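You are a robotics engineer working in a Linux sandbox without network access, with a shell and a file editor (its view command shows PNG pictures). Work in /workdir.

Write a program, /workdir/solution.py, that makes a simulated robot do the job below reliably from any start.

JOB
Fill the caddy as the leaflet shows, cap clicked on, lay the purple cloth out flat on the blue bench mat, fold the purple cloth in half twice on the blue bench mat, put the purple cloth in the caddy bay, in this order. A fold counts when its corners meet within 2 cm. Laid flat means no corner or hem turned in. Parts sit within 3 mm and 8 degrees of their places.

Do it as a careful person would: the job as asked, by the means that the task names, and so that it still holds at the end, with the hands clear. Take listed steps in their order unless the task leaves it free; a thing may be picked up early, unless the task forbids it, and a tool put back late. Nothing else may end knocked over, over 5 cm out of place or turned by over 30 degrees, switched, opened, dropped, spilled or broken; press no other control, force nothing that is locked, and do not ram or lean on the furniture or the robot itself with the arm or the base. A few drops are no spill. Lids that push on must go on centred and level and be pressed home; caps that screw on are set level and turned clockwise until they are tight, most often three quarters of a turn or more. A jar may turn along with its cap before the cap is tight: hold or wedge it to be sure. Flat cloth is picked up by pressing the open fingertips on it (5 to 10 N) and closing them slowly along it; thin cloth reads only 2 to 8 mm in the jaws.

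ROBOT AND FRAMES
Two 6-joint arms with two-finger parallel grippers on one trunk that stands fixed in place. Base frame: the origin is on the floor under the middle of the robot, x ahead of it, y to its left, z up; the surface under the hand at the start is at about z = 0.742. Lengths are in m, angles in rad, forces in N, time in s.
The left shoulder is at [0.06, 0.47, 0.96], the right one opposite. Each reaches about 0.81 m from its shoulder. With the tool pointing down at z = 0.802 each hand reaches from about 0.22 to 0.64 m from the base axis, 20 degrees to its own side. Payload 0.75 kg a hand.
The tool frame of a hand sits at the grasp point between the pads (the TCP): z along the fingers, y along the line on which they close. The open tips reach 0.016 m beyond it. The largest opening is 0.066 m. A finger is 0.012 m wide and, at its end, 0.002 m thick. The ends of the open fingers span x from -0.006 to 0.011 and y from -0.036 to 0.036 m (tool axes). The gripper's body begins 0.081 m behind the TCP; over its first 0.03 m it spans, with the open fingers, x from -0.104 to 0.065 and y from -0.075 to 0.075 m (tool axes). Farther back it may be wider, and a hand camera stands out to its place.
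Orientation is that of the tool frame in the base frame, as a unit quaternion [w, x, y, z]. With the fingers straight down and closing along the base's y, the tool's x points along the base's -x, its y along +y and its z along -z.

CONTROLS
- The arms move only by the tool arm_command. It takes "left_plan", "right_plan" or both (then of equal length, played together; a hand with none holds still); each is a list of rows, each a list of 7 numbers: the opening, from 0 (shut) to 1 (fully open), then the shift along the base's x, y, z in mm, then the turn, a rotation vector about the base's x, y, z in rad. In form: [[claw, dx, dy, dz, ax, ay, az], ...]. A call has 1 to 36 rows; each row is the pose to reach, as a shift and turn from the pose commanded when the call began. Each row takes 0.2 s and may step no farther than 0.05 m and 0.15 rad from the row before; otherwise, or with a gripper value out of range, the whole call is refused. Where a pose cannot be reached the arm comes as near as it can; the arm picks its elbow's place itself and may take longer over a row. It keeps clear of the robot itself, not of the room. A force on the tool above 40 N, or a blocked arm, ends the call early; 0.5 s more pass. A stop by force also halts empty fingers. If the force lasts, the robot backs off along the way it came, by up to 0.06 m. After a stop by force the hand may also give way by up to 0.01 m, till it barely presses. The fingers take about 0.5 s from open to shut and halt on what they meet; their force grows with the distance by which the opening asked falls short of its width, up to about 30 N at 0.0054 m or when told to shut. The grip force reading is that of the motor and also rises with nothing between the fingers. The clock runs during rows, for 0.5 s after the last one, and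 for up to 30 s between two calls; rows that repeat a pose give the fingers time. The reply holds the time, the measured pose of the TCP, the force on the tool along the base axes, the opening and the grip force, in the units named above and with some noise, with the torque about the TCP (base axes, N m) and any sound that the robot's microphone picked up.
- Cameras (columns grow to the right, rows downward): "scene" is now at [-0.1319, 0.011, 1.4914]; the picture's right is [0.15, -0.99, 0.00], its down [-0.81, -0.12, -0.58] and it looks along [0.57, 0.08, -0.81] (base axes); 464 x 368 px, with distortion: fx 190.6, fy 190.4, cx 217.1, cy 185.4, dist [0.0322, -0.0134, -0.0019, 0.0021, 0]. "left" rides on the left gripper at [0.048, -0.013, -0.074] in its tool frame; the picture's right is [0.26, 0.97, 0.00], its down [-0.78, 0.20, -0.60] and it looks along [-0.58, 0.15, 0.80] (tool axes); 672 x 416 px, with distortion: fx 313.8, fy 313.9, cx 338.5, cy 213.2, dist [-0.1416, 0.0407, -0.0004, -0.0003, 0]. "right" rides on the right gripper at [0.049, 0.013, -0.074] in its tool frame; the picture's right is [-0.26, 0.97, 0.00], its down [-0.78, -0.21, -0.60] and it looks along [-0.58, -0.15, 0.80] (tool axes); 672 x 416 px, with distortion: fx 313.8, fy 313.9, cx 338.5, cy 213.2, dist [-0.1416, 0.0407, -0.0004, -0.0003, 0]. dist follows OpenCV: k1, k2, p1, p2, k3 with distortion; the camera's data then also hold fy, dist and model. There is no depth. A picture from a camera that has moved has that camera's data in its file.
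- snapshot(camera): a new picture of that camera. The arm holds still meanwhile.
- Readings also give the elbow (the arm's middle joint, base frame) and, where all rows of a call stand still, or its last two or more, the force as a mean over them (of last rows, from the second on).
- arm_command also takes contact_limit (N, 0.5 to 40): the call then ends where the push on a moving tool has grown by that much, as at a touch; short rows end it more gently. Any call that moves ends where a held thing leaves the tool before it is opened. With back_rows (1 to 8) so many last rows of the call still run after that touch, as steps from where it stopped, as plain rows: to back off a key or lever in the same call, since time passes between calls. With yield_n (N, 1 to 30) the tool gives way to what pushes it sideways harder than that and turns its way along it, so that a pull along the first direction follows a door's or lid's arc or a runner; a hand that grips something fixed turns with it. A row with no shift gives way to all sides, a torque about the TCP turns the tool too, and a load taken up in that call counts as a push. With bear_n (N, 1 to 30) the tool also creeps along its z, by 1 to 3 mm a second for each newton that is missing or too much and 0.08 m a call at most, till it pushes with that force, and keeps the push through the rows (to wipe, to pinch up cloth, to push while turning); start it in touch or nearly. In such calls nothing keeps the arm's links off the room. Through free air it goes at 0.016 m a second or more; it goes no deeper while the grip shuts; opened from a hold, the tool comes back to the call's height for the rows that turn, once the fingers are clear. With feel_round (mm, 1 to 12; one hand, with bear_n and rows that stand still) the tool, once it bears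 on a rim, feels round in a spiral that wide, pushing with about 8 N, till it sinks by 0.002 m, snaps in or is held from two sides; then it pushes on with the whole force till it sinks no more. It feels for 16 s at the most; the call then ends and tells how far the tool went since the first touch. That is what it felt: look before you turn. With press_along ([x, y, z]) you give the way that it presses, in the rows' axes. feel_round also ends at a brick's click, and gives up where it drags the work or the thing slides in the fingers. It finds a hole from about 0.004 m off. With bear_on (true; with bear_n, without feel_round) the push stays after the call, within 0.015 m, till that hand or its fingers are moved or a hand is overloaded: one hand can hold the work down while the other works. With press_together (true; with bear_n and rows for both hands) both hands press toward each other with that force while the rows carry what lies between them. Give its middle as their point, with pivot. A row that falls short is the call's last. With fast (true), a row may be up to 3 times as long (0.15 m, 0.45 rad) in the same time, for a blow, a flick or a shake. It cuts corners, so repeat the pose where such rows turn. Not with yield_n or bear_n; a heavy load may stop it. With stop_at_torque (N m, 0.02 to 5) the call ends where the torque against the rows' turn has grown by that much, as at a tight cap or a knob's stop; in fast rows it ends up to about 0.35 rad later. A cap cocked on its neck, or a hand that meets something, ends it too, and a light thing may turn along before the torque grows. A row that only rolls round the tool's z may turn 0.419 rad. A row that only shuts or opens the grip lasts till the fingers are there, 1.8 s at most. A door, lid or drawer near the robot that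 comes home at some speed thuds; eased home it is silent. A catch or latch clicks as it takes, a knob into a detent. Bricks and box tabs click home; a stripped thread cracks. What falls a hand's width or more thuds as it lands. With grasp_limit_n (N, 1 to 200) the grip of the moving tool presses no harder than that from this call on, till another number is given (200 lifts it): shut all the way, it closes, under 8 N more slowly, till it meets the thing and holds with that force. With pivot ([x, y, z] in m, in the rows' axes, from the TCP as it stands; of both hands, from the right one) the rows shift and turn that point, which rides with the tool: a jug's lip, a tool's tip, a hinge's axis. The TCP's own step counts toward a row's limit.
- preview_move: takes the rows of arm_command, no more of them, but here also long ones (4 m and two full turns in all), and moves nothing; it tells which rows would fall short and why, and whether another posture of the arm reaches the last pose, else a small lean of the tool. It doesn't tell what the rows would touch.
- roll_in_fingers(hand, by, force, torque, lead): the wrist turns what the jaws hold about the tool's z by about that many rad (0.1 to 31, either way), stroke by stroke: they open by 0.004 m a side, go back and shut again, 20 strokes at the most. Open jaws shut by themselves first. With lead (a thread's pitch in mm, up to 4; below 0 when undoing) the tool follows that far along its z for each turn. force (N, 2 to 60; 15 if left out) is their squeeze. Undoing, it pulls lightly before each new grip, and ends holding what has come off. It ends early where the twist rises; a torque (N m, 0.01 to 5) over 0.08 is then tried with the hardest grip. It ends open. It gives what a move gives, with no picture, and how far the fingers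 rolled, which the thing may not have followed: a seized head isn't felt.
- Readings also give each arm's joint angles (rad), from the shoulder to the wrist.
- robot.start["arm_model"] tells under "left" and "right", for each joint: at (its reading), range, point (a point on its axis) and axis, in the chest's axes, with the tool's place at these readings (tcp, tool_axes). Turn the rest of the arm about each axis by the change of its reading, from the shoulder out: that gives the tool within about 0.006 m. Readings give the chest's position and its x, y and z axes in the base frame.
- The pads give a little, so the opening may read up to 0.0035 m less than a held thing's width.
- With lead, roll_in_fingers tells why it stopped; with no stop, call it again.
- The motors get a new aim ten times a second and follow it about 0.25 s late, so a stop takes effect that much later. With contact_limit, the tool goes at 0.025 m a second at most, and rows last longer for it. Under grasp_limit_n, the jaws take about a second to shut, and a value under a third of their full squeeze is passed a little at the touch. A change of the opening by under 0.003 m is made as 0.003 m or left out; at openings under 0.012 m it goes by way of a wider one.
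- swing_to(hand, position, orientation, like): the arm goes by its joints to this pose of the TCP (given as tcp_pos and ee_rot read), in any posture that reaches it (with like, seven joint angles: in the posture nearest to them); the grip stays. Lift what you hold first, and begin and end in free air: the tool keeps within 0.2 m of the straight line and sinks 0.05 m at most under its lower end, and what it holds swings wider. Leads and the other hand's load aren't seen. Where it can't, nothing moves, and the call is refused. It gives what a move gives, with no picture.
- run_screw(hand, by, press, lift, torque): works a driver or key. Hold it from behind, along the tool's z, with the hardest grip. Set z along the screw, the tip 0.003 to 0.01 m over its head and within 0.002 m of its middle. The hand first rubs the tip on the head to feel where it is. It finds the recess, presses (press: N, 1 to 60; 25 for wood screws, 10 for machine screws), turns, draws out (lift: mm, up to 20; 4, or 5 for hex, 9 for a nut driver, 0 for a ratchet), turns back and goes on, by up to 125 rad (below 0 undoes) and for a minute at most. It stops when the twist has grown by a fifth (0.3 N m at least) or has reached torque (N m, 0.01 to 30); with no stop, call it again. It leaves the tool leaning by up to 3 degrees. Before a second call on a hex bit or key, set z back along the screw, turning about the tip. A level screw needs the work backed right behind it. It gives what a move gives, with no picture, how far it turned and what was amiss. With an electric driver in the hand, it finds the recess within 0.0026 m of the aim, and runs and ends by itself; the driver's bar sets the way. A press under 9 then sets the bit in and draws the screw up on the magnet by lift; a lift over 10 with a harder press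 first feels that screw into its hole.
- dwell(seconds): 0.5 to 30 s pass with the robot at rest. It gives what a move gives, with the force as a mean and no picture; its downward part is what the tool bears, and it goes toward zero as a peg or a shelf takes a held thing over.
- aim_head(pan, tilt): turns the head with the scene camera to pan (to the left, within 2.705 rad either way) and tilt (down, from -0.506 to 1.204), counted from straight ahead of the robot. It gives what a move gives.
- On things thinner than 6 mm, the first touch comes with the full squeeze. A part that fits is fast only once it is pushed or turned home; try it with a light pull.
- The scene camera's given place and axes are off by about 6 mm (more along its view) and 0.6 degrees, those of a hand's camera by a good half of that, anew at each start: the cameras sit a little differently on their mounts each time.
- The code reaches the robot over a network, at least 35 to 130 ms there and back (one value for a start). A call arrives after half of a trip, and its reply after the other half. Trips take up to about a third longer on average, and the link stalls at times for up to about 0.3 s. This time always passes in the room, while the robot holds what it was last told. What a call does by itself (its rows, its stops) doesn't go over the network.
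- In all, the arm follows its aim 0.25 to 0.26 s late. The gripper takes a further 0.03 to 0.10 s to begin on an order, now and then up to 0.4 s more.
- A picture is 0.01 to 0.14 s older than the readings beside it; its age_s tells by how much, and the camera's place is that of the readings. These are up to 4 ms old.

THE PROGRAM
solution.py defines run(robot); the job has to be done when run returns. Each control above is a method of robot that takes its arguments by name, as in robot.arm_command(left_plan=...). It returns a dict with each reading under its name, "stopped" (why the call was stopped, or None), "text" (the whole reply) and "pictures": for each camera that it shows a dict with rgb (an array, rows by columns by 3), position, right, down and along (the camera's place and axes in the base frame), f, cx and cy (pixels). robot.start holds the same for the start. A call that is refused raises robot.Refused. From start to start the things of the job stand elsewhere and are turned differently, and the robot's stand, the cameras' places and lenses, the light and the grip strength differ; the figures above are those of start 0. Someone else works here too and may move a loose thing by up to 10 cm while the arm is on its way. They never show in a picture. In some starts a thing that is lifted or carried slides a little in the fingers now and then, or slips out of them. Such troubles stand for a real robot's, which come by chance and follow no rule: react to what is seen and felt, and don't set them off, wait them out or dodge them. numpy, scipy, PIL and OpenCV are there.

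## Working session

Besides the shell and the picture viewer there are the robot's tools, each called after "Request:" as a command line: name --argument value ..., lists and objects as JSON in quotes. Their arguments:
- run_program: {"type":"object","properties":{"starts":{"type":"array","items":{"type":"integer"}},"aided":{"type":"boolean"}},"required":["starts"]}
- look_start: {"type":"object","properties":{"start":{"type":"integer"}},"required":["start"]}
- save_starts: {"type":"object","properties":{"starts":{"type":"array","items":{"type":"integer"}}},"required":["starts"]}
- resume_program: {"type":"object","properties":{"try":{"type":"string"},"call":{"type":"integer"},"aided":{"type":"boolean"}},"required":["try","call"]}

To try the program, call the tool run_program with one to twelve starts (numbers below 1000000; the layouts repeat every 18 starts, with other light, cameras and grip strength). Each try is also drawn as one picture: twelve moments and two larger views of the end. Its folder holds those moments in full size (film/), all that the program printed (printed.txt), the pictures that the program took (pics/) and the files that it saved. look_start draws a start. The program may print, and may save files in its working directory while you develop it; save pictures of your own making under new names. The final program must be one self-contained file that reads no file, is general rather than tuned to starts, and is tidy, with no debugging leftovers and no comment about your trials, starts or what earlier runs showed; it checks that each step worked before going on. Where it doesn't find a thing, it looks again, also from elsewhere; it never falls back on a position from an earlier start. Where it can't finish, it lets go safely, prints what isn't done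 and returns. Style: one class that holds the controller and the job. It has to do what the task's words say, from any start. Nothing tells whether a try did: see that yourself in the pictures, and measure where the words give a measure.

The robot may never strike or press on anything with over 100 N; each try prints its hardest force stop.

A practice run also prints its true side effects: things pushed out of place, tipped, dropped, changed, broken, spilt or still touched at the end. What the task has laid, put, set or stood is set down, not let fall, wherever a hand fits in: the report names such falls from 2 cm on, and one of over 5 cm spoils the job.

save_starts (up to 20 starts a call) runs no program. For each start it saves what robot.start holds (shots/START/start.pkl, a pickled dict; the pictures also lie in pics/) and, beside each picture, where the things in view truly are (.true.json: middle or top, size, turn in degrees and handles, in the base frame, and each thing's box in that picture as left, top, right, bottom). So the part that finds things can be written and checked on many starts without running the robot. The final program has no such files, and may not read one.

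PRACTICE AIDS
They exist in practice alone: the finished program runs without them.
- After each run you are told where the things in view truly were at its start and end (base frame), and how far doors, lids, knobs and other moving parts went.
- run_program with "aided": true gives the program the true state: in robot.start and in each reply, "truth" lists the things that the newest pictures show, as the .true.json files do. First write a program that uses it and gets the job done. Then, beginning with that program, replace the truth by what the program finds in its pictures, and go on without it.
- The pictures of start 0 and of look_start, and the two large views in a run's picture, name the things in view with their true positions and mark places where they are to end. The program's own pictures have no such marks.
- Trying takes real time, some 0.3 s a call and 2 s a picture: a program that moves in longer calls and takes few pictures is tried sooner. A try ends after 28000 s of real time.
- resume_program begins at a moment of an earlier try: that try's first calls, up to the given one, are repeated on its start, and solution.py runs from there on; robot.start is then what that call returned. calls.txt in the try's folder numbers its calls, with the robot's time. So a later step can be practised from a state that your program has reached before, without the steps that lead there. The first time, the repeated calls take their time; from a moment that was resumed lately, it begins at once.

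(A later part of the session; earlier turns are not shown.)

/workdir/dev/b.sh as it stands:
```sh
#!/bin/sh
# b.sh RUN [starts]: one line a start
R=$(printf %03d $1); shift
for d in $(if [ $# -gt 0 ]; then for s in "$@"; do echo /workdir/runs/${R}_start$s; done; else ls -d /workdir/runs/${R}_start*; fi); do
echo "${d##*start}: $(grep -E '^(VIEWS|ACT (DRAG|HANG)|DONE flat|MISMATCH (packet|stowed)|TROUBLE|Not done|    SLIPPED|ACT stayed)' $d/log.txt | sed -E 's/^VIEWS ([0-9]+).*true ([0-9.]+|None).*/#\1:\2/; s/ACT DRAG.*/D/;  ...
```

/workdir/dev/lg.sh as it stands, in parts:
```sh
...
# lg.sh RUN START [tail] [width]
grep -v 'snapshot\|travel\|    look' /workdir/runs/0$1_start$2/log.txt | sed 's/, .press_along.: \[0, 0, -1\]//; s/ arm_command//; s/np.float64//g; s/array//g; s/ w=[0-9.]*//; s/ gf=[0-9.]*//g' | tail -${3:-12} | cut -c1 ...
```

Request:
run_program --starts '[460,461,463,464,466,467,468,469,471,473,476,477]' --aided true

```text
start 460: the program ran to its end; ended at 706 s after 295 calls; force stops 0; side effects: cc cloth is still touched; picture: runs/128_start460/film.png
truly, at the start (base frame, m): screen cleaner bottle middle [0.729, -0.419, 0.791], turned 32.0 degrees; swab tube middle [0.598, -0.125, 0.784], turned -118.0 degrees; dust brush middle [0.611, -0.304, 0.793], turned -71.0 degrees; spray cap middle [0.692, -0.316, 0.756], turned -29.0 degrees; purple cloth middle [0.5, 0.331, 0.756], its own corners [[0.507, 0.408, 0.743], [0.459, 0.349, 0.741], [0.482, 0.203, 0.741], [0.602, 0.377, 0.741]], 28% lying open; blue bench mat top [0.555, -0.15, 0.742], turned -90.0 degrees; caddy bay top [0.401, -0.335, 0.746], turned -90.0 degrees; back cover middle [0.485, -0.755, 0.748], turned -95.0 degrees; phone frame middle [0.485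, -0.855, 0.745], turned -86.0 degrees
truly, at the end (base frame, m): screen cleaner bottle middle [0.528, -0.276, 0.795], turned 78.0 degrees; swab tube middle [0.528, -0.335, 0.788], turned -122.0 degrees; dust brush middle [0.528, -0.395, 0.797], turned -78.0 degrees; purple cloth middle [0.442, -0.001, 0.746], its own corners [[0.363, 0.147, 0.744], [0.355, -0.151, 0.743], [0.578, -0.141, 0.743], [0.571, 0.148, 0.753]], 76% lying open; blue bench mat top [0.555, -0.15, 0.742], turned -90.0 degrees; caddy bay top [0.393, -0.335, 0.746], turned -90.0 degrees; cleaning caddy middle [0.427, -0.335, 0.757], turned -90.0 degrees; leaflet middle [0.786, -0.058, 0.875], turned -84.0 degrees
RuntimeError: wall time over

start 461: the program ran to its end; ended at 620 s after 256 calls; force stops 0; side effects: cc cloth is still touched; picture: runs/128_start461/film.png
truly, at the start (base frame, m): screen cleaner bottle middle [0.661, -0.244, 0.791], turned 107.0 degrees; swab tube middle [0.62, -0.195, 0.784], turned 104.0 degrees; dust brush middle [0.663, -0.35, 0.793], turned -111.0 degrees; spray cap middle [0.616, -0.41, 0.756], turned -122.0 degrees; purple cloth middle [0.493, 0.431, 0.755], its own corners [[0.548, 0.484, 0.748], [0.465, 0.466, 0.741], [0.384, 0.352, 0.741], [0.604, 0.406, 0.741]], 30% lying open; blue bench mat top [0.555, -0.1, 0.742], turned -90.0 degrees; caddy bay top [0.401, -0.285, 0.746], turned -90.0 degrees; back cover middle [0.485, -0.705, 0.748], turned -95.0 degrees; phone frame middle [0.485, -0.805, 0.745], turned -86.0 degrees; main board middle [0.63, -0.705, 0.756], turned -90.0 degrees; charging board middle [0.63, -0.795, 0.756], turned -90.0 degrees; board rest middle [0.63, -0.705, 0.747], turned -90.0 degrees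; slim battery middle [0.63, -0.615, 0.756], turned -90.0 degrees
truly, at the end (base frame, m): screen cleaner bottle middle [0.531, -0.224, 0.795], turned 43.0 degrees; swab tube middle [0.531, -0.284, 0.788], turned 80.0 degrees; spray cap middle [0.531, -0.224, 0.834], turned -101.0 degrees; purple cloth middle [0.424, -0.01, 0.752], its own corners [[0.561, 0.128, 0.743], [0.355, 0.133, 0.768], [0.34, -0.13, 0.756], [0.547, -0.142, 0.743]], 72% lying open; blue bench mat top [0.555, -0.1, 0.742], turned -90.0 degrees; caddy bay top [0.397, -0.285, 0.746], turned -90.0 degrees; cleaning caddy middle [0.431, -0.285, 0.757], turned -90.0 degrees
RuntimeError: wall time over

start 463: the program ran to its end; ended at 663 s after 287 calls; force stops 0; side effects: cc cloth is still touched; picture: runs/128_start463/film.png
truly, at the start (base frame, m): screen cleaner bottle middle [0.531, -0.405, 0.791], turned -111.0 degrees; swab tube middle [0.381, -0.279, 0.784], turned 59.0 degrees; dust brush middle [0.522, -0.5, 0.793], turned -109.0 degrees; purple cloth middle [0.331, 0.155, 0.757], its own corners [[0.37, 0.212, 0.742], [0.291, 0.171, 0.741], [0.262, 0.057, 0.749], [0.446, 0.16, 0.741]], 26% lying open; blue bench mat top [0.455, -0.25, 0.742], turned -90.0 degrees; caddy bay top [0.301, -0.435, 0.746], turned -90.0 degrees; back cover middle [0.385, -0.855, 0.748], turned -95.0 degrees; leaflet middle [0.637, -0.143, 0.875], turned -96.0 degrees; phone frame middle [0.385, -0.955, 0.745], turned -86.0 degrees; slim battery middle [0.53, -0.765, 0.756], turned -90.0 degrees; main board middle [0.53, -0.855, 0.756], turned -90.0 degrees; board rest middle [0.53, -0.855, 0.747], turned -90.0 degrees; charging board middle [0.53, -0.945, 0.756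], turned -90.0 degrees
truly, at the end (base frame, m): screen cleaner bottle middle [0.433, -0.379, 0.795], turned -91.0 degrees; swab tube middle [0.431, -0.441, 0.788], turned 77.0 degrees; dust brush middle [0.431, -0.501, 0.797], turned -94.0 degrees; spray cap middle [0.433, -0.379, 0.834], turned -119.0 degrees; purple cloth middle [0.371, -0.086, 0.747], its own corners [[0.508, 0.05, 0.742], [0.272, 0.063, 0.743], [0.275, -0.229, 0.743], [0.507, -0.231, 0.742]], 79% lying open; blue bench mat top [0.455, -0.25, 0.742], turned -90.0 degrees; caddy bay top [0.298, -0.438, 0.746], turned -91.0 degrees; leaflet middle [0.637, -0.143, 0.875], turned -96.0 degrees; cleaning caddy middle [0.332, -0.438, 0.757], turned -91.0 degrees; red scrap tray middle [0.38, 0.47, 0.754], turned -90.0 degrees
RuntimeError: wall time over

start 464: the program ran to its end; ended at 681 s after 277 calls; force stops 0; side effects: cc cloth is still touched; picture: runs/128_start464/film.png
truly, at the start (base frame, m): screen cleaner bottle middle [0.588, -0.456, 0.791], turned 55.0 degrees; swab tube middle [0.4, -0.165, 0.784], turned -137.0 degrees; dust brush middle [0.623, -0.32, 0.793], turned -86.0 degrees; spray cap middle [0.539, -0.289, 0.756], turned -70.0 degrees; purple cloth middle [0.372, 0.242, 0.755], its own corners [[0.412, 0.306, 0.75], [0.341, 0.272, 0.741], [0.276, 0.137, 0.743], [0.492, 0.246, 0.741]], 32% lying open; blue bench mat top [0.455, -0.15, 0.742], turned -90.0 degrees; caddy bay top [0.301, -0.335, 0.746], turned -90.0 degrees; cleaning caddy middle [0.335, -0.335, 0.757], turned -90.0 degrees; leaflet middle [0.581, -0.005, 0.875], turned -87.0 degrees
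truly, at the end (base frame, m): screen cleaner bottle middle [0.433, -0.279, 0.795], turned 81.0 degrees; swab tube middle [0.433, -0.341, 0.788], turned -131.0 degrees; dust brush middle [0.433, -0.4, 0.797], turned -75.0 degrees; spray cap middle [0.433, -0.279, 0.834], turned -73.0 degrees; purple cloth middle [0.338, -0.022, 0.746], its own corners [[0.223, 0.122, 0.743], [0.232, -0.169, 0.751], [0.452, -0.175, 0.743], [0.478, 0.12, 0.743]], 81% lying open; blue bench mat top [0.455, -0.15, 0.742], turned -90.0 degrees; caddy bay top [0.299, -0.339, 0.746], turned -91.0 degrees; leaflet middle [0.589, -0.004, 0.875], turned -89.0 degrees; cleaning caddy middle [0.333, -0.339, 0.757], turned -91.0 degrees
RuntimeError: wall time over

start 466: the program ran to its end; ended at 613 s after 280 calls; force stops 0; side effects: none; picture: runs/128_start466/film.png
truly, at the start (base frame, m): screen cleaner bottle middle [0.549, -0.109, 0.791], turned -117.0 degrees; swab tube middle [0.661, -0.3, 0.784], turned -77.0 degrees; dust brush middle [0.616, -0.318, 0.793], turned -96.0 degrees; spray cap middle [0.627, -0.242, 0.756], turned -105.0 degrees; purple cloth middle [0.49, 0.391, 0.756], its own corners [[0.51, 0.469, 0.746], [0.453, 0.399, 0.741], [0.454, 0.267, 0.747], [0.608, 0.421, 0.741]], 28% lying open; blue bench mat top [0.555, -0.1, 0.742], turned -90.0 degrees; caddy bay top [0.401, -0.285, 0.746], turned -90.0 degrees; back cover middle [0.485, -0.705, 0.748], turned -95.0 degrees; phone frame middle [0.485, -0.805, 0.745], turned -86.0 degrees; main board middle [0.63, -0.705, 0.756], turned -90.0 degrees; charging board middle [0.63, -0.795, 0.756], turned -90.0 degrees; board rest middle [0.63, -0.705, 0.747], turned -90.0 degrees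; slim battery middle [0.63, -0.615, 0.756], turned -90.0 degrees
truly, at the end (base frame, m): screen cleaner bottle middle [0.537, -0.224, 0.795], turned -126.0 degrees; swab tube middle [0.359, -0.069, 0.784], turned -22.0 degrees; dust brush middle [0.286, -0.126, 0.75], turned 62.0 degrees; spray cap middle [0.628, -0.242, 0.756], turned -104.0 degrees; purple cloth middle [0.49, 0.391, 0.756], its own corners [[0.51, 0.469, 0.746], [0.453, 0.399, 0.741], [0.454, 0.267, 0.747], [0.608, 0.421, 0.741]], 28% lying open; blue bench mat top [0.555, -0.1, 0.742], turned -90.0 degrees; caddy bay top [0.402, -0.285, 0.746], turned -90.0 degrees; red scrap tray middle [0.48, 0.62, 0.754], turned -90.0 degrees; back cover middle [0.485, -0.705, 0.748], turned -95.0 degrees; cleaning caddy middle [0.436, -0.285, 0.757], turned -90.0 degrees; slim battery middle [0.63, -0.615, 0.756], turned -90.0 degrees; grey bumper middle [0.414, 0.845, 0.771], turned -90.0 degrees

start 467: the program ran to its end; ended at 677 s after 283 calls; force stops 0; side effects: none; picture: runs/128_start467/film.png
truly, at the start (base frame, m): screen cleaner bottle middle [0.605, -0.136, 0.791], turned 180.0 degrees; swab tube middle [0.602, -0.365, 0.784], turned 58.0 degrees; dust brush middle [0.673, -0.45, 0.793], turned -91.0 degrees; spray cap middle [0.606, -0.421, 0.756], turned 139.0 degrees; purple cloth middle [0.393, 0.303, 0.76], its own corners [[0.432, 0.366, 0.745], [0.355, 0.314, 0.741], [0.329, 0.195, 0.746], [0.509, 0.316, 0.741]], 27% lying open; blue bench mat top [0.505, -0.2, 0.742], turned -90.0 degrees; caddy bay top [0.351, -0.385, 0.746], turned -90.0 degrees; cleaning caddy middle [0.385, -0.385, 0.757], turned -90.0 degrees; leaflet middle [0.742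, -0.181, 0.875], turned -90.0 degrees; slim battery middle [0.58, -0.715, 0.756], turned -90.0 degrees
truly, at the end (base frame, m): screen cleaner bottle middle [0.483, -0.326, 0.795], turned 153.0 degrees; swab tube middle [0.483, -0.386, 0.788], turned 87.0 degrees; dust brush middle [0.482, -0.446, 0.797], turned -61.0 degrees; spray cap middle [0.483, -0.326, 0.834], turned 109.0 degrees; purple cloth middle [0.473, 0.03, 0.748], its own corners [[0.477, 0.128, 0.743], [0.476, 0.131, 0.758], [0.466, 0.127, 0.761], [0.481, 0.12, 0.743]], 26% lying open; blue bench mat top [0.505, -0.2, 0.742], turned -90.0 degrees; caddy bay top [0.349, -0.385, 0.746], turned -91.0 degrees; cleaning caddy middle [0.383, -0.385, 0.757], turned -91.0 degrees; back cover middle [0.435, -0.805, 0.748], turned -95.0 degrees; red scrap tray middle [0.43, 0.52, 0.754], turned -90.0 degrees; slim battery middle [0.58, -0.715, 0.756], turned -90.0 degrees
RuntimeError: wall time over

start 468: the program ran to its end; ended at 609 s after 249 calls; force stops 0; side effects: cc cloth is still touched; picture: runs/128_start468/film.png
truly, at the start (base frame, m): screen cleaner bottle middle [0.642, -0.187, 0.791], turned -162.0 degrees; swab tube middle [0.524, -0.137, 0.784], turned 7.0 degrees; dust brush middle [0.622, -0.36, 0.793], turned -84.0 degrees; spray cap middle [0.526, -0.056, 0.756], turned 154.0 degrees; purple cloth middle [0.463, 0.302, 0.757], its own corners [[0.501, 0.352, 0.741], [0.418, 0.321, 0.741], [0.394, 0.194, 0.751], [0.58, 0.312, 0.741]], 27% lying open; blue bench mat top [0.555, -0.1, 0.742], turned -90.0 degrees; caddy bay top [0.401, -0.285, 0.746], turned -90.0 degrees; back cover middle [0.485, -0.705, 0.748], turned -95.0 degrees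; phone frame middle [0.485, -0.805, 0.745], turned -86.0 degrees; main board middle [0.63, -0.705, 0.756], turned -90.0 degrees; board rest middle [0.63, -0.705, 0.747], turned -90.0 degrees; charging board middle [0.63, -0.795, 0.756], turned -90.0 degrees; slim battery middle [0.63, -0.615, 0.756], turned -90.0 degrees
truly, at the end (base frame, m): screen cleaner bottle middle [0.532, -0.227, 0.795], turned -175.0 degrees; swab tube middle [0.532, -0.288, 0.788], turned 21.0 degrees; dust brush middle [0.532, -0.348, 0.797], turned -66.0 degrees; spray cap middle [0.532, -0.227, 0.834], turned -176.0 degrees; purple cloth middle [0.636, -0.005, 0.922], its own corners [[0.622, 0.13, 0.769], [0.622, 0.145, 1.001], [0.637, -0.144, 1.018], [0.666, -0.149, 0.801]], 12% lying open; blue bench mat top [0.555, -0.1, 0.742], turned -90.0 degrees; caddy bay top [0.397, -0.287, 0.746], turned -90.0 degrees; leaflet middle [0.799, -0.068, 0.875], turned -89.0 degrees; cleaning caddy middle [0.431, -0.287, 0.757], turned -90.0 degrees
RuntimeError: wall time over

start 469: the program ran to its end; ended at 606 s after 257 calls; force stops 0; side effects: none; picture: runs/128_start469/film.png
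truly, at the start (base frame, m): screen cleaner bottle middle [0.648, -0.327, 0.791], turned -80.0 degrees; swab tube middle [0.531, -0.343, 0.784], turned -100.0 degrees; dust brush middle [0.499, -0.453, 0.793], turned -108.0 degrees; spray cap middle [0.611, -0.434, 0.756], turned 99.0 degrees; purple cloth middle [0.441, 0.315, 0.755], its own corners [[0.45, 0.382, 0.748], [0.411, 0.316, 0.741], [0.44, 0.197, 0.741], [0.53, 0.372, 0.741]], 24% lying open; blue bench mat top [0.455, -0.15, 0.742], turned -90.0 degrees; caddy bay top [0.301, -0.335, 0.746], turned -90.0 degrees; cleaning caddy middle [0.335, -0.335, 0.757], turned -90.0 degrees
truly, at the end (base frame, m): screen cleaner bottle middle [0.435, -0.276, 0.795], turned -38.0 degrees; swab tube middle [0.435, -0.336, 0.788], turned -67.0 degrees; dust brush middle [0.436, -0.397, 0.797], turned -114.0 degrees; spray cap middle [0.435, -0.276, 0.834], turned 124.0 degrees; purple cloth middle [0.319, -0.347, 0.752], its own corners [[0.271, -0.267, 0.748], [0.271, -0.254, 0.763], [0.264, -0.272, 0.76], [0.273, -0.266, 0.747]], 26% lying open; blue bench mat top [0.455, -0.15, 0.742], turned -90.0 degrees; caddy bay top [0.301, -0.337, 0.746], turned -90.0 degrees; red scrap tray middle [0.38, 0.57, 0.754], turned -90.0 degrees; cleaning caddy middle [0.335, -0.337, 0.757], turned -90.0 degrees; back cover middle [0.385, -0.755, 0.748], turned -95.0 degrees; slim battery middle [0.53, -0.665, 0.756], turned -90.0 degrees; grey bumper middle [0.314, 0.795, 0.771], turned -90.0 degrees; phone bezel middle [0.38, 0.795, 0.77], turned -90.0 degrees; cracked display middle [0.38, 0.795, 0.768], turned -90.0 degrees; rugged phone body middle [0.38, 0.795, 0.763], turned -90.0 degrees; main board middle [0.53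, -0.755, 0.756], turned -90.0 degrees

start 471: the program ran to its end; ended at 590 s after 253 calls; force stops 0; side effects: none; picture: runs/128_start471/film.png
truly, at the start (base frame, m): screen cleaner bottle middle [0.497, -0.221, 0.791], turned -124.0 degrees; swab tube middle [0.463, -0.109, 0.784], turned 174.0 degrees; dust brush middle [0.633, -0.418, 0.793], turned -111.0 degrees; spray cap middle [0.602, -0.463, 0.756], turned 102.0 degrees; purple cloth middle [0.394, 0.218, 0.756], its own corners [[0.4, 0.283, 0.741], [0.35, 0.211, 0.741], [0.391, 0.088, 0.75], [0.49, 0.283, 0.741]], 27% lying open; blue bench mat top [0.505, -0.2, 0.742], turned -90.0 degrees; caddy bay top [0.351, -0.385, 0.746], turned -90.0 degrees; cleaning caddy middle [0.385, -0.385, 0.757], turned -90.0 degrees; leaflet middle [0.741, -0.175, 0.875], turned -93.0 degrees
truly, at the end (base frame, m): screen cleaner bottle middle [0.483, -0.328, 0.795], turned -135.0 degrees; swab tube middle [0.482, -0.386, 0.788], turned 172.0 degrees; dust brush middle [0.483, -0.446, 0.797], turned -105.0 degrees; spray cap middle [0.483, -0.328, 0.834], turned 111.0 degrees; purple cloth middle [0.362, -0.393, 0.751], its own corners [[0.315, -0.306, 0.749], [0.315, -0.303, 0.75], [0.284, -0.331, 0.751], [0.321, -0.307, 0.747]], 28% lying open; blue bench mat top [0.505, -0.2, 0.742], turned -90.0 degrees; caddy bay top [0.349, -0.386, 0.746], turned -90.0 degrees; red scrap tray middle [0.43, 0.52, 0.754], turned -90.0 degrees; cleaning caddy middle [0.383, -0.387, 0.757], turned -90.0 degrees; grey bumper middle [0.364, 0.745, 0.771], turned -90.0 degrees; phone bezel middle [0.43, 0.745, 0.77], turned -90.0 degrees; cracked display middle [0.43, 0.745, 0.768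], turned -90.0 degrees; rugged phone body middle [0.43, 0.745, 0.763], turned -90.0 degrees; orange bumper middle [0.496, 0.745, 0.771], turned -90.0 degrees; back cover middle [0.435, -0.805, 0.748], turned -95.0 degrees; slim battery middle [0.58, -0.715, 0.756], turned -90.0 degrees

start 473: the program ran to its end; ended at 524 s after 245 calls; force stops 0; side effects: none; picture: runs/128_start473/film.png
truly, at the start (base frame, m): screen cleaner bottle middle [0.647, -0.424, 0.791], turned -117.0 degrees; swab tube middle [0.618, -0.549, 0.784], turned -84.0 degrees; dust brush middle [0.651, -0.476, 0.793], turned -113.0 degrees; spray cap middle [0.559, -0.263, 0.756], turned 166.0 degrees; purple cloth middle [0.451, 0.186, 0.754], its own corners [[0.46, 0.247, 0.744], [0.408, 0.181, 0.741], [0.442, 0.055, 0.743], [0.541, 0.257, 0.741]], 29% lying open; blue bench mat top [0.555, -0.25, 0.742], turned -90.0 degrees; caddy bay top [0.401, -0.435, 0.746], turned -90.0 degrees; cleaning caddy middle [0.435, -0.435, 0.757], turned -90.0 degrees
truly, at the end (base frame, m): screen cleaner bottle middle [0.532, -0.375, 0.795], turned -69.0 degrees; swab tube middle [0.531, -0.435, 0.788], turned -28.0 degrees; dust brush middle [0.533, -0.495, 0.797], turned -116.0 degrees; spray cap middle [0.532, -0.375, 0.834], turned 154.0 degrees; purple cloth middle [0.393, -0.431, 0.751], its own corners [[0.324, -0.359, 0.748], [0.321, -0.359, 0.759], [0.316, -0.389, 0.77], [0.328, -0.36, 0.747]], 27% lying open; blue bench mat top [0.555, -0.25, 0.742], turned -90.0 degrees; caddy bay top [0.398, -0.437, 0.746], turned -89.0 degrees; cleaning caddy middle [0.432, -0.437, 0.757], turned -89.0 degrees; red scrap tray middle [0.48, 0.47, 0.754],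 turned -90.0 degrees; grey bumper middle [0.414, 0.695, 0.771], turned -90.0 degrees; phone bezel middle [0.48, 0.695, 0.77], turned -90.0 degrees; cracked display middle [0.48, 0.695, 0.768], turned -90.0 degrees; rugged phone body middle [0.48, 0.695, 0.763], turned -90.0 degrees; orange bumper middle [0.546, 0.695, 0.771], turned -90.0 degrees

start 476: the program ran to its end; ended at 572 s after 260 calls; force stops 0; side effects: cc cloth is still touched; picture: runs/128_start476/film.png
truly, at the start (base frame, m): screen cleaner bottle middle [0.514, -0.4, 0.791], turned 173.0 degrees; swab tube middle [0.541, -0.299, 0.784], turned -7.0 degrees; dust brush middle [0.579, -0.499, 0.793], turned -111.0 degrees; spray cap middle [0.544, -0.203, 0.756], turned -149.0 degrees; purple cloth middle [0.407, 0.27, 0.757], its own corners [[0.433, 0.34, 0.744], [0.38, 0.269, 0.741], [0.334, 0.165, 0.741], [0.518, 0.299, 0.741]], 29% lying open; blue bench mat top [0.455, -0.2, 0.742], turned -90.0 degrees; caddy bay top [0.301, -0.385, 0.746], turned -90.0 degrees; cleaning caddy middle [0.335, -0.385, 0.757], turned -90.0 degrees; leaflet middle [0.678, -0.149, 0.875], turned -90.0 degrees
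truly, at the end (base frame, m): screen cleaner bottle middle [0.431, -0.326, 0.795], turned -176.0 degrees; swab tube middle [0.431, -0.385, 0.788], turned 14.0 degrees; dust brush middle [0.432, -0.445, 0.797], turned -118.0 degrees; spray cap middle [0.431, -0.326, 0.834], turned -141.0 degrees; purple cloth middle [0.3, -0.386, 0.76], its own corners [[0.236, -0.317, 0.749], [0.235, -0.316, 0.761], [0.216, -0.355, 0.768], [0.237, -0.318, 0.747]], 24% lying open; blue bench mat top [0.455, -0.2, 0.742], turned -90.0 degrees; caddy bay top [0.297, -0.386, 0.746], turned -90.0 degrees; cleaning caddy middle [0.331, -0.386, 0.757], turned -90.0 degrees; red scrap tray middle [0.38, 0.52, 0.754], turned -90.0 degrees; slim battery middle [0.53, -0.715, 0.756], turned -90.0 degrees; grey bumper middle [0.314, 0.745, 0.771], turned -90.0 degrees; back cover middle [0.385, -0.805, 0.748], turned -95.0 degrees; phone bezel middle [0.38, 0.745, 0.77], turned -90.0 degrees; cracked display middle [0.38, 0.745, 0.768], turned -90.0 degrees; rugged phone body middle [0.38, 0.745, 0.763], turned -90.0 degrees; orange bumper middle [0.446, 0.745, 0.771], turned -90.0 degrees
RuntimeError: wall time over

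start 477: the program ran to its end; ended at 578 s after 249 calls; force stops 0; side effects: cc cloth is still touched; picture: runs/128_start477/film.png
truly, at the start (base frame, m): screen cleaner bottle middle [0.522, -0.335, 0.791], turned -36.0 degrees; swab tube middle [0.415, -0.062, 0.784], turned 108.0 degrees; dust brush middle [0.638, -0.372, 0.793], turned -108.0 degrees; spray cap middle [0.471, -0.143, 0.756], turned 44.0 degrees; purple cloth middle [0.377, 0.302, 0.758], its own corners [[0.41, 0.368, 0.745], [0.345, 0.301, 0.741], [0.339, 0.184, 0.743], [0.489, 0.315, 0.741]], 26% lying open; blue bench mat top [0.455, -0.15, 0.742], turned -90.0 degrees; caddy bay top [0.301, -0.335, 0.746], turned -90.0 degrees; cleaning caddy middle [0.335, -0.335, 0.757], turned -90.0 degrees; leaflet middle [0.72, -0.133, 0.875], turned -91.0 degrees
truly, at the end (base frame, m): screen cleaner bottle middle [0.436, -0.276, 0.795], turned -24.0 degrees; swab tube middle [0.435, -0.337, 0.788], turned 108.0 degrees; dust brush middle [0.436, -0.396, 0.797], turned 170.0 degrees; spray cap middle [0.436, -0.276, 0.834], turned 35.0 degrees; purple cloth middle [0.493, 0.049, 0.75], its own corners [[0.519, 0.144, 0.743], [0.488, 0.11, 0.779], [0.485, 0.112, 0.771], [0.524, 0.136, 0.743]], 25% lying open; blue bench mat top [0.455, -0.15, 0.742], turned -90.0 degrees; caddy bay top [0.301, -0.337, 0.746], turned -90.0 degrees; leaflet middle [0.72, -0.133, 0.875], turned -91.0 degrees; cleaning caddy middle [0.335, -0.336, 0.757], turned -90.0 degrees
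RuntimeError: wall time over
```

```bash
cd /workdir; sh dev/b.sh 128; for s in 467 469 471 473 476 477; do echo "== $s"; grep -E "^PHASE" runs/128_start$s/log.txt | sed 's/, /,/g'; grep -E -A1 "^MISMATCH stowed" runs/128_start$s/log.txt | grep uv| sed 's/, /,/g'; done
```

```text
460: #125:0.28 D #144:0.44 out #170:0.84 in #197:0.7 out #226:0.88 in #252:0.95 out #278:0.88 in 
461: #114:0.3 D #132:0.46 out #159:0.69 in #185:0.96 out #212:0.87 in #238:0.87 in 
463: #110:0.26 D #129:0.31 D #148:0.24 out #174:0.5 in #214:0.66 out #241:0.65 in #266:0.72 out 
464: #111:0.32 D #129:0.42 out #154:0.69 in #179:0.82 out #205:0.62 in #230:0.83 in #255:0.83 in 
466: Not done: putting the cap in its place; putting the tube in  
467: #114:0.27 D #132:0.42 out #158:0.9 in #186:0.95 out #213:0.84 in #240:0.99 FLAT[291. 298. 285. 296.] st0.08 
468: #111:0.27 D #129:0.37 out T:fingers did not get down to the cloth #154:0.61 in #182:0.81 out #209:0.86 in #235:0.96 in 
469: #111:0.24 D #129:0.35 out #155:0.97 in #181:0.99 FLAT[297. 291. 296. 299.] st0.0 #227:0.27 packet=22 #254:0.26 stowed=20 
471: #113:0.27 D #131:0.4 out #157:0.71 in #184:1.0 FLAT[297. 298. 294. 297.] st0.0 #230:0.26 packet=24 #250:0.28 stowed=44 
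473: #111:0.29 D #131:0.38 out #176:0.99 FLAT[296. 291. 294. 295.] st0.0 #222:0.27 packet=32 #242:0.27 stowed=39 
476: #111:0.29 D #129:0.39 out #155:0.85 in #181:0.99 FLAT[296. 297. 290. 298.] st0.7 st0.0 #244:0.26 packet=27 
477: #113:0.26 D #131:0.41 out #159:0.91 out #187:0.98 in #213:1.0 FLAT[297. 298. 297. 298.] st0.03 
== 467
PHASE half (-272,-19,174) (-2,4,2) (-301,1,4) (-305,5,1) (-9,11,1)
PHASE held (-35,51,22) (-8,0,1) (-50,15,45) (-55,9,37) (-9,10,1)
PHASE open (-35,50,21) (-7,1,2) (-28,1,34) (-35,-3,30) (-9,10,1)
PHASE gone (-11,40,69) (-7,1,1) (-5,-2,16) (-16,-5,19) (-9,10,1)
== 469
PHASE half (-305,-6,170) (-6,0,3) (-303,1,6) (-303,2,3) (-4,3,1)
PHASE held (-30,50,17) (-14,-4,2) (-41,16,42) (-36,35,31) (-6,4,1)
PHASE open (-30,50,18) (-9,0,4) (-16,2,37) (-19,3,20) (-6,4,1)
PHASE gone (-4,38,66) (-10,1,2) (5,-2,17) (-16,1,13) (-6,4,1)
   uv [(-32,72,6),(-32,85,21),(-39,67,18),(-30,73,5)]
== 471
PHASE half (-258,-24,170) (0,7,3) (-298,0,8) (-298,3,1) (1,14,1)
PHASE held (-32,50,21) (-2,4,3) (-7,30,49) (-36,33,47) (0,13,1)
PHASE open (-32,50,21) (-1,5,4) (2,9,24) (-26,5,32) (0,13,1)
PHASE gone (-8,40,69) (-1,5,3) (5,6,4) (-13,-1,15) (0,13,1)
   uv [(-37,82,7),(-37,85,8),(-69,57,9),(-31,81,5)]
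== 473
PHASE half (-268,-38,177) (6,4,2) (-285,4,3) (-293,5,1) (5,13,1)
PHASE held (-32,51,23) (2,1,3) (-39,15,43) (-43,9,37) (4,13,1)
PHASE open (-32,51,23) (2,1,2) (-18,0,33) (-29,-1,28) (5,13,1)
PHASE gone (-8,38,72) (4,7,1) (11,2,10) (-12,1,25) (5,13,1)
   uv [(-65,81,6),(-68,81,17),(-73,51,28),(-61,80,5)]
== 476
PHASE half (-246,-8,177) (-3,-2,3) (-299,-2,5) (-304,-1,2) (-4,0,1)
PHASE held (-31,53,24) (-5,-3,3) (-39,12,42) (-42,8,38) (-5,0,1)
PHASE open (-32,52,22) (-2,0,2) (-22,1,35) (-31,-3,28) (-5,0,1)
PHASE gone (-10,41,70) (-2,0,3) (4,-2,14) (-21,-5,23) (-5,0,1)
== 477
PHASE half (-311,-19,171) (3,3,1) (-296,2,4) (-298,6,1) (2,11,1)
```

```bash
cd /workdir; cat src/50_parts.py
```

```text
    # ------------------------------------------------------------ finding the caddy's parts

    def free_feet(self):
        """The places on the mat where a part can stand."""
        feet = carry(self.landmark("mat"), lattice((*-MAT_HALF, 0), (2 * MAT_HALF[0], 0, 0), (0, 2 * MAT_HALF[1], 0), spacing=0.003))
        return feet[(outside(self.landmark("caddy"), CADDY_HALF, feet[:, :2]) > 0.005) & self.clear_of_leaflet(feet)]

    def clear_of_leaflet(self, points):
        return outside(self.leaflet @ frame((LEAFLET_FOOT / 2, 0, 0)), (LEAFLET_FOOT / 2, LEAFLET_HALF), points[:, :2]) > 0

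    def floor(self, points):
        """The points of the bench, the bay's floor or the foam that lie under these."""
        local = carry(np.linalg.inv(self.landmark("caddy")), points)
        heights = np.all(np.abs(local[..., :2]) < CADDY_HALF, -1) * np.where(local[..., 0] > FOAM_NEAR, FOAM_HEIGHT, FLOOR_HEIGHT)
        return points + UP * (heights - local[..., 2])[..., None]

    def likely_places(self, views, name, anywhere):
        """Feet and axes at which the pictures show a part's colour: standing on the mat, or fallen anywhere too."""
        radii, heights, _ = profile_of(name)
        colour, level = MARKS[name]

        def marked(points, front=0.0):
            shown, seen = 0.0, 0.0
            for view in views:
                pixels, apart = project(view, points + front * unit((view.pose[:3, 3] - points) * (1, 1, 0))), 1.0
                if name == "cap":
                    around = sample(view.rgb[..., 1], project(view, points[:, None] + 0.021 * bearing(np.arange(8) * np.pi / 4)))
                    apart = np.mean(around < 0.96 * sample(view.rgb[..., 1], pixels)[:, None], 1) > 0.7
                shown, seen = shown + apart * sample(view.maps[colour] * view.clear, pixels), seen + sample(view.clear, pixels)
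            return shown > 0.3 + 0.2 * seen
        feet = self.free_feet()
        if anywhere:
            feet = self.floor(ground_grid((TRUNK_FRONT + 0.04, -0.75), (0.85, 0.25), 0.004).reshape(-1, 3))
            feet = feet[self.clear_of_leaflet(feet)]
        standing = feet[marked(feet + UP * level, 0.8 * radii[0])]
        places = [(standing, np.tile(UP, (len(standing), 1)))]
        if anywhere:
            for slope in (0,) if name == "cap" else (0, -0.22, 0.22):
                marks = feet + UP * (radii[0] + slope * (level - heights[-1] * (slope < 0)))
                marks = marks[marked(marks) & ((outside(self.landmark("caddy"), CADDY_HALF, marks[:, :2]) < 0.1) | (slope == 0))]
                for axis in unit(bearing(np.arange(0, np.pi, 0.26) if name == "cap" else np.arange(0, 2 * np.pi, 0.13)) + UP * slope):
                    places.append((marks - level * axis, np.tile(axis, (len(marks), 1))))
        feet, axes = (np.vstack(column) for column in zip(*places))
        cores = feet[:, None] + axes[:, None] * np.arange(0.006, heights[-1] - 0.005, 0.008)[:, None]
        room = cKDTree(carry(self.landmark("caddy"), caddy_points())).query(cores, distance_upper_bound=0.02)[0].min(1, initial=1)
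        feet, axes = feet[room > 0.6 * radii[0]], axes[room > 0.6 * radii[0]]
        if anywhere and (name != "cap" or "bottle" in self.seated):
            return np.vstack([feet, self.seat(name)[:3, 3]]), np.vstack([axes, UP])
        return feet, axes

    def find_parts(self, views, names, anywhere=False):
        """Note where the pictures show these parts; returns the names of those found."""
        found = []
        if anywhere:
            views = [hide(view, carry(self.leaflet, leaflet_points()[::7]), 5) for view in views]
        for name in [name for name in self.parts if name not in names] + [name for name in PROFILES if name in names]:
            if name in names:
                shown = views
                for wall in caddy_walls() if anywhere and name in ("cap", "tube") else ():
                    shown = [hide(view, carry(self.landmark("caddy"), wall)) for view in shown]
                feet, axes = self.likely_places(shown, name, anywhere)
                scores = part_likeness(shown, name, feet, axes) - 0.3 * np.abs(axes[:, 2]) * (axes[:, 2] < 0.9)
                scores -= 0.2 * (outside(self.landmark("mat"), MAT_HALF, feet[:, :2]) > 0) * (name == "cap")
                for place in self.mistaken:
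                    scores -= 0.3 * (np.linalg.norm(feet - place, axis=1) < 0.035)
                print('    find',name,len(feet),scores.max(initial=0).round(2),*((feet[scores.argmax()],axes[scores.argmax()]) if len(feet) else ()))
                if scores.max(initial=0) < 0.5:
                    continue
                foot, axis = feet[scores.argmax()], axes[scores.argmax()]
                self.parts[name] = frame(foot, turn(UP * heading_of(axis)) @ turn((0, np.arccos(min(axis[2], 1)), 0)))
                found.append(name)
            views = [hide(view, carry(self.parts[name], part_points(name))) for view in views]
        return found

    def search(self, name):
        """Look over the bench again for a part, and for the others that are not in their places yet."""
        views, loose = [], [part for part in PROFILES if part not in self.seated]
        self.parts.pop(name, None)
        shoulder = self.arms["right"].points[0]
        around = [tool_pose(above(shoulder + reach * bearing(heading), 0.24), heading, lean)
                  for reach, lean, way in ((0.3, 0.0, 1), (0.52, 0.3, -1)) for heading in (-0.3, 0.3, 0.8, 1.25)[::way]]
        for pose in around + self.lookouts():
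            if self.clearance(self.obstacles(arm="left"), hand_points(OPENING), [pose]) > 0.02:
                self.travel("right", pose, grip=1.0)
                views.append(self.look("right"))
        if name not in self.find_parts(views, loose, anywhere=True):
            raise Trouble(f"the {name} is not to be seen")

    def sight(self, name, view):
        """Correct a part's place by a near picture; False if it is not where it was."""
        pose, middle, fits = self.parts[name], frame(UP * profile_of(name)[1][-1] / 2), []
        lying = abs(pose[2, 2]) < 0.7
        if name == "cap" or not lying:
            start = frame(self.floor((pose @ middle)[:3, 3])) if lying else pose
            fits.append(fit_part(view, name, [start], (0.005, 0.005, 0.001, 0.004, 0.004)))
        if name == "cap" or lying:
            start = pose @ middle @ frame(axes=turn((0, 0 if lying else np.pi / 2, 0)))
            swings = (0, 0.4, -0.4, 0.8, -0.8, 1.2, -1.2, 1.6) if name == "cap" else (0, 0.15, -0.15)
            fits.append(fit_part(view, name, [start @ frame(axes=turn((swing, 0, 0))) @ np.linalg.inv(middle) for swing in swings],
                                 (0.0015, 0.005, 0.005, 0.1, 0.04)))
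        fit = max(fits, key=lambda other: other.support)
        likeness = part_likeness([view], name, fit.pose[None, :3, 3], fit.pose[None, :3, 2])[0]
        print('    sight',name,(fit.found*1000).round(1),round(fit.support,2),round(likeness,2))
        if fit.support < (0.15 if likeness > 0.38 else 0.3):
            return False
        found = self.tool(view.camera) @ np.linalg.inv(view.tool) @ fit.pose
        if abs(found[2, 2]) > 0.7:
            inverted = name == "cap" and shows_hollow(view, fit.pose)
            axes = pose[:3, :3] if pose[2, 2] * (1 - 2 * inverted) > 0.7 else turn((0, np.pi * inverted, 0))
            found = frame((found @ middle)[:3, 3], axes) @ np.linalg.inv(middle)
        self.parts[name] = found
        return True

    # ------------------------------------------------------------ taking and setting down parts

    def seat(self, name):
        """Where a part belongs."""
        if name == "cap":
            return self.parts["bottle"] @ frame(UP * CAP_SEAT)
        return self.landmark("caddy") @ frame((*SOCKETS[name][:2], FLOOR_HEIGHT))

    def off_floor(self, pose):
        """A tool's pose, raised as far as it takes to keep the fingertips out of the floor."""
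        tips = carry(pose, FINGER_EDGE[1:3] * (1, 0, 1))
        return shifted(pose, UP * max((self.floor(tips) - tips)[:, 2].max(), 0))

    def free_spot(self, name):
        """A place on the mat, handy for the right arm, with nothing near it."""
        feet = self.free_feet()[::23]
        others = [carry(pose, part_points(part)) for part, pose in self.parts.items() if part != name]
        room = self.obstacles(name).query(feet)[0] + 0.03
        room = np.minimum(room, cKDTree(np.vstack(others)).query(feet)[0]) if others else room
        room = np.min([room, 0.06 - outside(self.landmark("mat"), MAT_HALF, feet[:, :2]), feet[:, 0] - TRUNK_FRONT - 0.05], 0)
        stretch = np.abs(np.linalg.norm((feet - self.arms["right"].points[0])[:, :2], axis=1) - 0.45)
        return feet[np.argmax(np.minimum(room, 0.16) - 0.7 * np.maximum(stretch, 0.05))]

    def plan_setting(self, name, in_hand, spot, obstacles):
        """How awkward it is to set a held part down at a spot, upright if it can be, and the tool's pose for that."""
        radii, heights, _ = profile_of(name)
        points, natural, options = hand_points(2 * radii[0] + 0.016), self.heading("right", spot), [(9.0, 0, None)]
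        ways = [(0.0, swing) for swing in np.arange(-3, 3.1, 0.3)] + list(product((-np.pi / 2, np.pi / 2), repeat=2))
        for tilt, swing in ways:
            foot = spot + (UP * radii[0] + np.sign(tilt) * heights[-1] / 2 * bearing(natural + swing)) * (tilt != 0)
            pose = self.off_floor(pose_to_hold(in_hand, foot, natural + swing, tilt))
            effort = np.arccos(np.clip(-pose[2, 2], -1, 1)) + 0.05 * abs(swing) + 2 * (tilt != 0)
            way = [shifted(pose, UP * 0.04), pose, pose @ frame(-UP * STAND_OFF)]
            if effort < min(options)[0] and pose[2, 2] < -0.45 and self.reaches("right", *way) and self.clearance(obstacles, points, way) > 0.006:
                options.append((effort, len(options), pose))
        return min(options)[::2]

    def grasps(self, name):
        """The tool's poses that might take a part, each with how awkward it is."""
        pose, natural = self.parts[name], self.heading("right", self.parts[name][:3, 3])
        point = carry(pose, UP * GRIP_HEIGHTS[name])
        if pose[2, 2] > 0.7:
            return [(abs(lean - 0.15) + 0.5 * abs(swing), tool_pose(point, natural + swing, lean))
                    for swing in np.arange(-2.4, 2.5, 0.15) for lean in np.arange(-0.3, 0.8, 0.15)]
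        if pose[2, 2] < -0.7:
            stances = product([point], natural + np.arange(-1.6, 1.7, 0.4), (-0.75, -0.6, 0.6, 0.75))
        else:
            points = [point] if name == "cap" else [point, point - 0.02 * pose[:3, 2]]
            stances = product(points, heading_of(pose[:3, 2]) + np.array([0, np.pi]), np.arange(-0.8, 0.85, 0.1))
        poses = [self.off_floor(tool_pose(*stance)) for stance in stances]
        spot, obstacles = self.free_spot(name), self.obstacles(name)
        options = [(self.plan_setting(name, np.linalg.inv(grasp) @ pose, spot, obstacles)[0], grasp)
                   for grasp in poses if self.reaches("right", grasp)]
        return [(2 * effort + 60 * abs(aside), grasp @ frame((0, aside, 0)))
                for effort, grasp in options for aside in (0, 0.007, -0.007, 0.015, -0.015)]

    def plan_grasp(self, name, *ignored):
        """The handiest grasp of a part: the room that it leaves the hand, and its pose."""
        obstacles, points = self.obstacles(name, *ignored), hand_points(opening_for(name))
        firm, best = self.obstacles(name, "caddy", *ignored), (-2.0, -1.0, None)
        for effort, grasp in sorted(self.grasps(name), key=lambda option: option[0]):
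            if best[0] > 0.02 - 0.003 * effort:
                break
            way = [grasp @ frame(-UP * STAND_OFF), grasp, shifted(grasp, UP * 0.045)]
            room = self.clearance(obstacles, points, way) if self.reaches("right", *way) else -1.0
            if -1 < room < 0.005 and self.parts[name][2, 2] < 0.7 and grasp[2, 2] < -0.94:
                wedged = [(firm, points), (obstacles, points[points[:, 2] < -0.03]), (obstacles, points[points[:, 2] > 0.012])]
                room = min(0.005, *(self.clearance(*pair, way, 0.004) for pair in wedged)) - 0.001
            merit = np.minimum(room, (0.006, 0.014)).sum() - 0.003 * effort
            if room > -1 and merit > best[0]:
                best = merit, room, grasp
                chosen = round(effort,2), grasp[:3,2].round(2)
        print('    grasp',name,round(best[1],3),*(chosen if best[2] is not None else ()))
        return best[1:]

    def pick(self, name, crowded=False):
        """Take a part and lift it off the mat, if need be after moving another out of the way."""
        opening = opening_for(name) / OPENING
        for _ in range(10):
            if name not in self.parts:
                self.search(name)
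            if self.in_place(name):
                return
            room, grasp = self.plan_grasp(name)
            others = [part for part in self.parts if part != name and part not in self.seated]
            if room < 0.008 and not crowded and self.plan_grasp(name, *others)[0] > room + 0.004:
                self.pick(max(others, key=lambda part: self.plan_grasp(name, part)[0]
                              - 0.02 * np.linalg.norm((self.parts[part] - self.parts[name])[:2, 3])), crowded=True)
                self.set_aside()
                continue
            if room < 0.001:
                self.mistaken.append(self.parts.pop(name)[:3, 3])
                continue
            planned = self.parts[name]
            self.travel("right", grasp @ frame(-UP * STAND_OFF), grip=opening)
            view = self.look("right")
            if not self.sight(name, view):
                if planned[2, 2] < 0.7:
                    self.mistaken.append(planned[:3, 3])
                if not self.find_parts([view], [name]):
                    self.search(name)
                continue
            change = np.abs(difference(planned, self.parts[name]))
            if change[:3].max() > 0.012 or change[3:].max() > 0.3:
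                continue
            grip = np.linalg.inv(planned) @ grasp
            grasp = self.off_floor(self.parts[name] @ grip)
            self.go("right", grasp @ frame(-UP * STAND_OFF * 0.7), grasp, step=0.015, free=False)
            planned = self.parts[name]
            self.sight(name, self.look("right"))
            if self.parts[name][:3, 2] @ planned[:3, 2] > 0.9:
                grasp = self.off_floor(self.parts[name] @ grip)
                print('    miss',(difference(self.tool("right"),grasp)*1000).round(1))
                if np.linalg.norm((grasp - self.tool("right"))[:3, 3]) > 0.0025:
                    self.go("right", grasp, free=False)
                self.set_grip("right", 0.0)
                if -0.006 < self.gap("right") - 2 * profile_of(name)[0][0] < 0.0005:
                    in_hand = np.linalg.inv(self.tool("right")) @ self.parts[name]
                    self.held = name, centred(in_hand)
                    self.go("right", shifted(self.tool("right"), UP * 0.045), step=0.015)
                    return
                self.set_grip("right", opening)
            self.go("right", self.tool("right") @ frame(-UP * STAND_OFF), step=0.02)
        raise Trouble(f"could not take the {name}")

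    def in_place(self, name):
        """Whether a part that was last seen stands in its socket."""
        return name != "cap" and np.abs((self.parts[name] - self.seat(name))[:3, 2:] / (0.14, 0.004)).max() < 1

    def sight_held(self, view):
        """Find how the held part sits in the fingers; it may have slid along itself or swung between the pads."""
        name, in_hand = self.held[0], squared(self.held[1])
        for swings in ((0,), (0, -0.15, 0.15, -0.3, 0.3, -0.5, 0.5)):
            starts = [view.tool @ frame(axes=turn((0, swing, 0))) @ in_hand @ frame(UP * slide)
                      for swing in swings for slide in (0, 0.007, -0.007, -0.014, -0.021, -0.028)]
            fit = fit_part(view, name, starts, (0.003, 0.0015, 0.003, 0.015, 0.04))
            if fit.support > 0.22:
                break
        print('    held',name,((np.linalg.inv(view.tool @ in_hand)@fit.pose)[:3,3]*1000).round(1),round(fit.support,2),fit.in_view.sum(),len(starts))
        self.held = name, np.linalg.inv(view.tool) @ fit.pose

    def set_aside(self):
        """Set the held part down at a free spot, upright if the grasp allows it."""
        name = self.held[0]
        spot, obstacles = self.free_spot(name), self.obstacles(name)
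        pose = self.plan_setting(name, self.held[1], spot, obstacles)[1]
        if pose is None:
            raise Trouble(f"no place to set the {name} down")
        self.travel("right", shifted(pose, UP * 0.035))
        self.sight_held(self.look("right"))
        better = self.plan_setting(name, self.held[1], spot, obstacles)[1]
        pose = better if better is not None and np.abs(difference(pose, better)).max() < 0.5 else pose
        self.go("right", shifted(pose, UP * 0.006), shifted(pose, -UP * 0.002), step=0.006, free=False)
        left = self.tool("right") @ self.held[1]
        lying = left[2, 2] < 0.7
        self.let_go(frame(above(left[:2, 3], lying * profile_of(name)[0][0]),
                          turn(UP * heading_of(left[:2, 2])) @ turn((0, lying * np.pi / 2, 0))))

    def let_go(self, pose):
        """Leave the held part at a pose and draw the hand back."""
        self.parts[self.held[0]], self.held = pose, None
        self.set_grip("right", (self.gap("right") + 0.016) / OPENING)
        self.go("right", self.tool("right") @ frame(-UP * STAND_OFF), step=0.02)

    # ------------------------------------------------------------ filling the caddy

    def hold(self, foot, heading, tilt=0.0):
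        return pose_to_hold(self.held[1], foot, heading, tilt)

    def plan_fitting(self, name):
        """The heading at which the hand has most room to put the held part on its seat."""
        seat, tilt = self.seat(name)[:3, 3], 0.0 if name == "cap" else TILT
        obstacles, points = self.obstacles(name, "bottle" if name == "cap" else name), hand_points(self.gap("right") + 0.012)
        options = []
        for swing in np.arange(-1.5, 1.6, 0.25):
            heading = self.heading("right", seat) + swing
            way = [self.hold(seat + UP * height, heading, tilt * share)
                   for height, share in ((0.055, 1), (0.018, 1), (0.012, 0), (0, 0))]
            if self.reaches("right", *way):
                options.append((min(self.clearance(obstacles, points, way), 0.014) - 0.003 * abs(swing), heading))
        if not options:
            raise Trouble(f"the place of the {name} is out of reach")
        print('    fitting',name,round(max(options)[0],3),round(max(options)[1]-self.heading("right", seat),2))
        return max(options)[1]

    def foot(self):
        """Where the held part's foot is."""
        return (self.tool("right") @ self.held[1])[:3, 3]

    def aim(self, name):
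        """Look at the held part and its seat; returns the seat's point as the arm's readings place it."""
        view = self.look("right")
        self.sight_held(view)
        if name == "cap":
            self.sight("bottle", hide(view, carry(view.tool @ self.held[1], part_points("cap")), 4))
            return self.seat(name)[:3, 3]
        return (self.tool("right") @ np.linalg.inv(view.tool) @ self.seat(name))[:3, 3]

    def line_up(self, name, offsets, heading, tilt):
        """Bring the held part's foot to these offsets from its seat, looking before each; returns the seat's point."""
        for offset in offsets:
            seat = self.aim(name)
            self.go("right", self.hold(seat + offset, heading, tilt), step=0.008)
        for _ in range(3):
            print('    off',((self.foot()-seat-offset)*1000).round(1))
            if np.linalg.norm((self.foot() - seat - offset)[:2]) < 0.0015:
                break
            self.go("right", self.hold(seat + offset, heading, tilt))
        return seat

    def push_down(self, force):
        """Press straight down with a force, by leading each joint as far as its motor gives under it."""
        arm = self.arms["right"]
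        torques = -force * chain(arm, arm.angles)[1][2]
        goal = arm.angles + torques / STIFFNESS + np.sign(torques) * DEAD_BAND * (np.abs(torques) > 0.5)
        return self.send({"right": np.linspace(arm.command, goal, 4)[[1, 2, 3, 3]]})

    def caddy_moved(self):
        """Whether the caddy has left its place; if so, find it anew."""
        if self.look("right").caddy_share > 0.2:
            return False
        self.park("right")
        self.belief[33:] = self.find_landmark(self.snapshot("scene"), "caddy")[0] + self.head_error
        self.unsettle(0.006)
        for pose in self.lookouts()[2::-1]:
            self.travel("right", pose)
            self.look("right")
        return True

    def insert(self, name):
        """Dip the held part's foot into its socket edge first, right it and push it home; False if it does not go in."""
        heading, depth = self.plan_fitting(name), FOAM_HEIGHT - FLOOR_HEIGHT
        ahead, mouth = bearing(heading), UP * (depth + SOCKETS[name][2] * TILT)
        self.travel("right", self.hold(self.seat(name)[:3, 3] + mouth + UP * 0.03, heading, TILT))
        if self.caddy_moved():
            return False
        seat = self.line_up(name, [mouth + 0.0025 * ahead + UP * height for height in (0.016, 0.005)], heading, TILT)
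        self.go("right", self.hold(seat + mouth + 0.0025 * ahead - UP * 0.003, heading, TILT), step=0.004, free=False)
        dipped = UP * (self.foot() - seat)[2]
        print('    dip',((self.foot()-seat-mouth)*1000).round(1))
        for offset, tilt in ((dipped - 0.002 * ahead, TILT), (mouth - 0.001 * ahead - UP * 0.007, TILT),
                             (UP * (depth - 0.011), 0.0)):
            self.go("right", self.hold(seat + offset, heading, tilt), step=0.004, free=False)
            print('    step',((self.foot()-seat-offset)*1000).round(1))
        self.unsettle()
        if self.foot()[2] < seat[2] + depth - 0.005:
            seat = self.aim(name)
            self.go("right", self.hold(seat - UP * 0.003, heading), step=0.008, free=False)
            print('    down',((self.foot()-seat)*1000).round(1))
            self.unsettle()
            miss = self.aim(name) - self.foot()
            print('    miss',(miss*1000).round(1))
            if np.linalg.norm(miss) < 0.005:
                return True
        self.go("right", shifted(self.tool("right"), UP * 0.04), step=0.015)
        return False

    def click_cap(self):
        """Set the held cap on the bottle and press till it snaps; False if it does not."""
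        heading = self.plan_fitting("cap")
        self.travel("right", self.hold(self.seat("cap")[:3, 3] + UP * 0.05, heading))
        seat = self.line_up("cap", [UP * 0.032, UP * 0.018], heading, 0.0)
        for height in (0.009, 0.0):
            self.go("right", self.hold(seat + UP * height, heading), step=0.004, free=False)
            print('    step',((self.foot()-seat-UP*height)*1000).round(1))
        snapped = False
        for force in (12, 18, 24, 30, 35):
            if snapped or self.foot()[2] > seat[2] + 0.008:
                break
            self.push_down(force)
            snapped = "snap" in self.reading["text"]
            print('    pressed',force,((self.foot()-seat)*1000).round(1),self.reading['right_contact_force'],snapped)
        self.push_down(0)
        self.unsettle()
        if not snapped:
            self.go("right", shifted(self.tool("right"), UP * 0.04), step=0.015)
        return snapped

    def fit_in(self, name):
        """Put a part into its socket, or the cap onto the bottle, and see that it is there."""
        for _ in range(9):
            try:
                self.pick(name)
                if self.held and self.parts[name][2, 2] < 0.7:
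                    self.set_aside()
                    continue
                if self.held:
                    if not any(self.click_cap() if name == "cap" else self.insert(name) for _ in range(3)):
                        self.set_aside()
                        continue
                    self.let_go(self.seat(name))
                    if not self.sight(name, self.look("right")):
                        del self.parts[name]
                        continue
            except Slipped:
                print('    SLIPPED')
                self.go("right", shifted(self.tool("right"), UP * 0.05))
                continue
            self.seated.append(name)
            return
        raise Trouble(f"the {name} does not go into its place")
```

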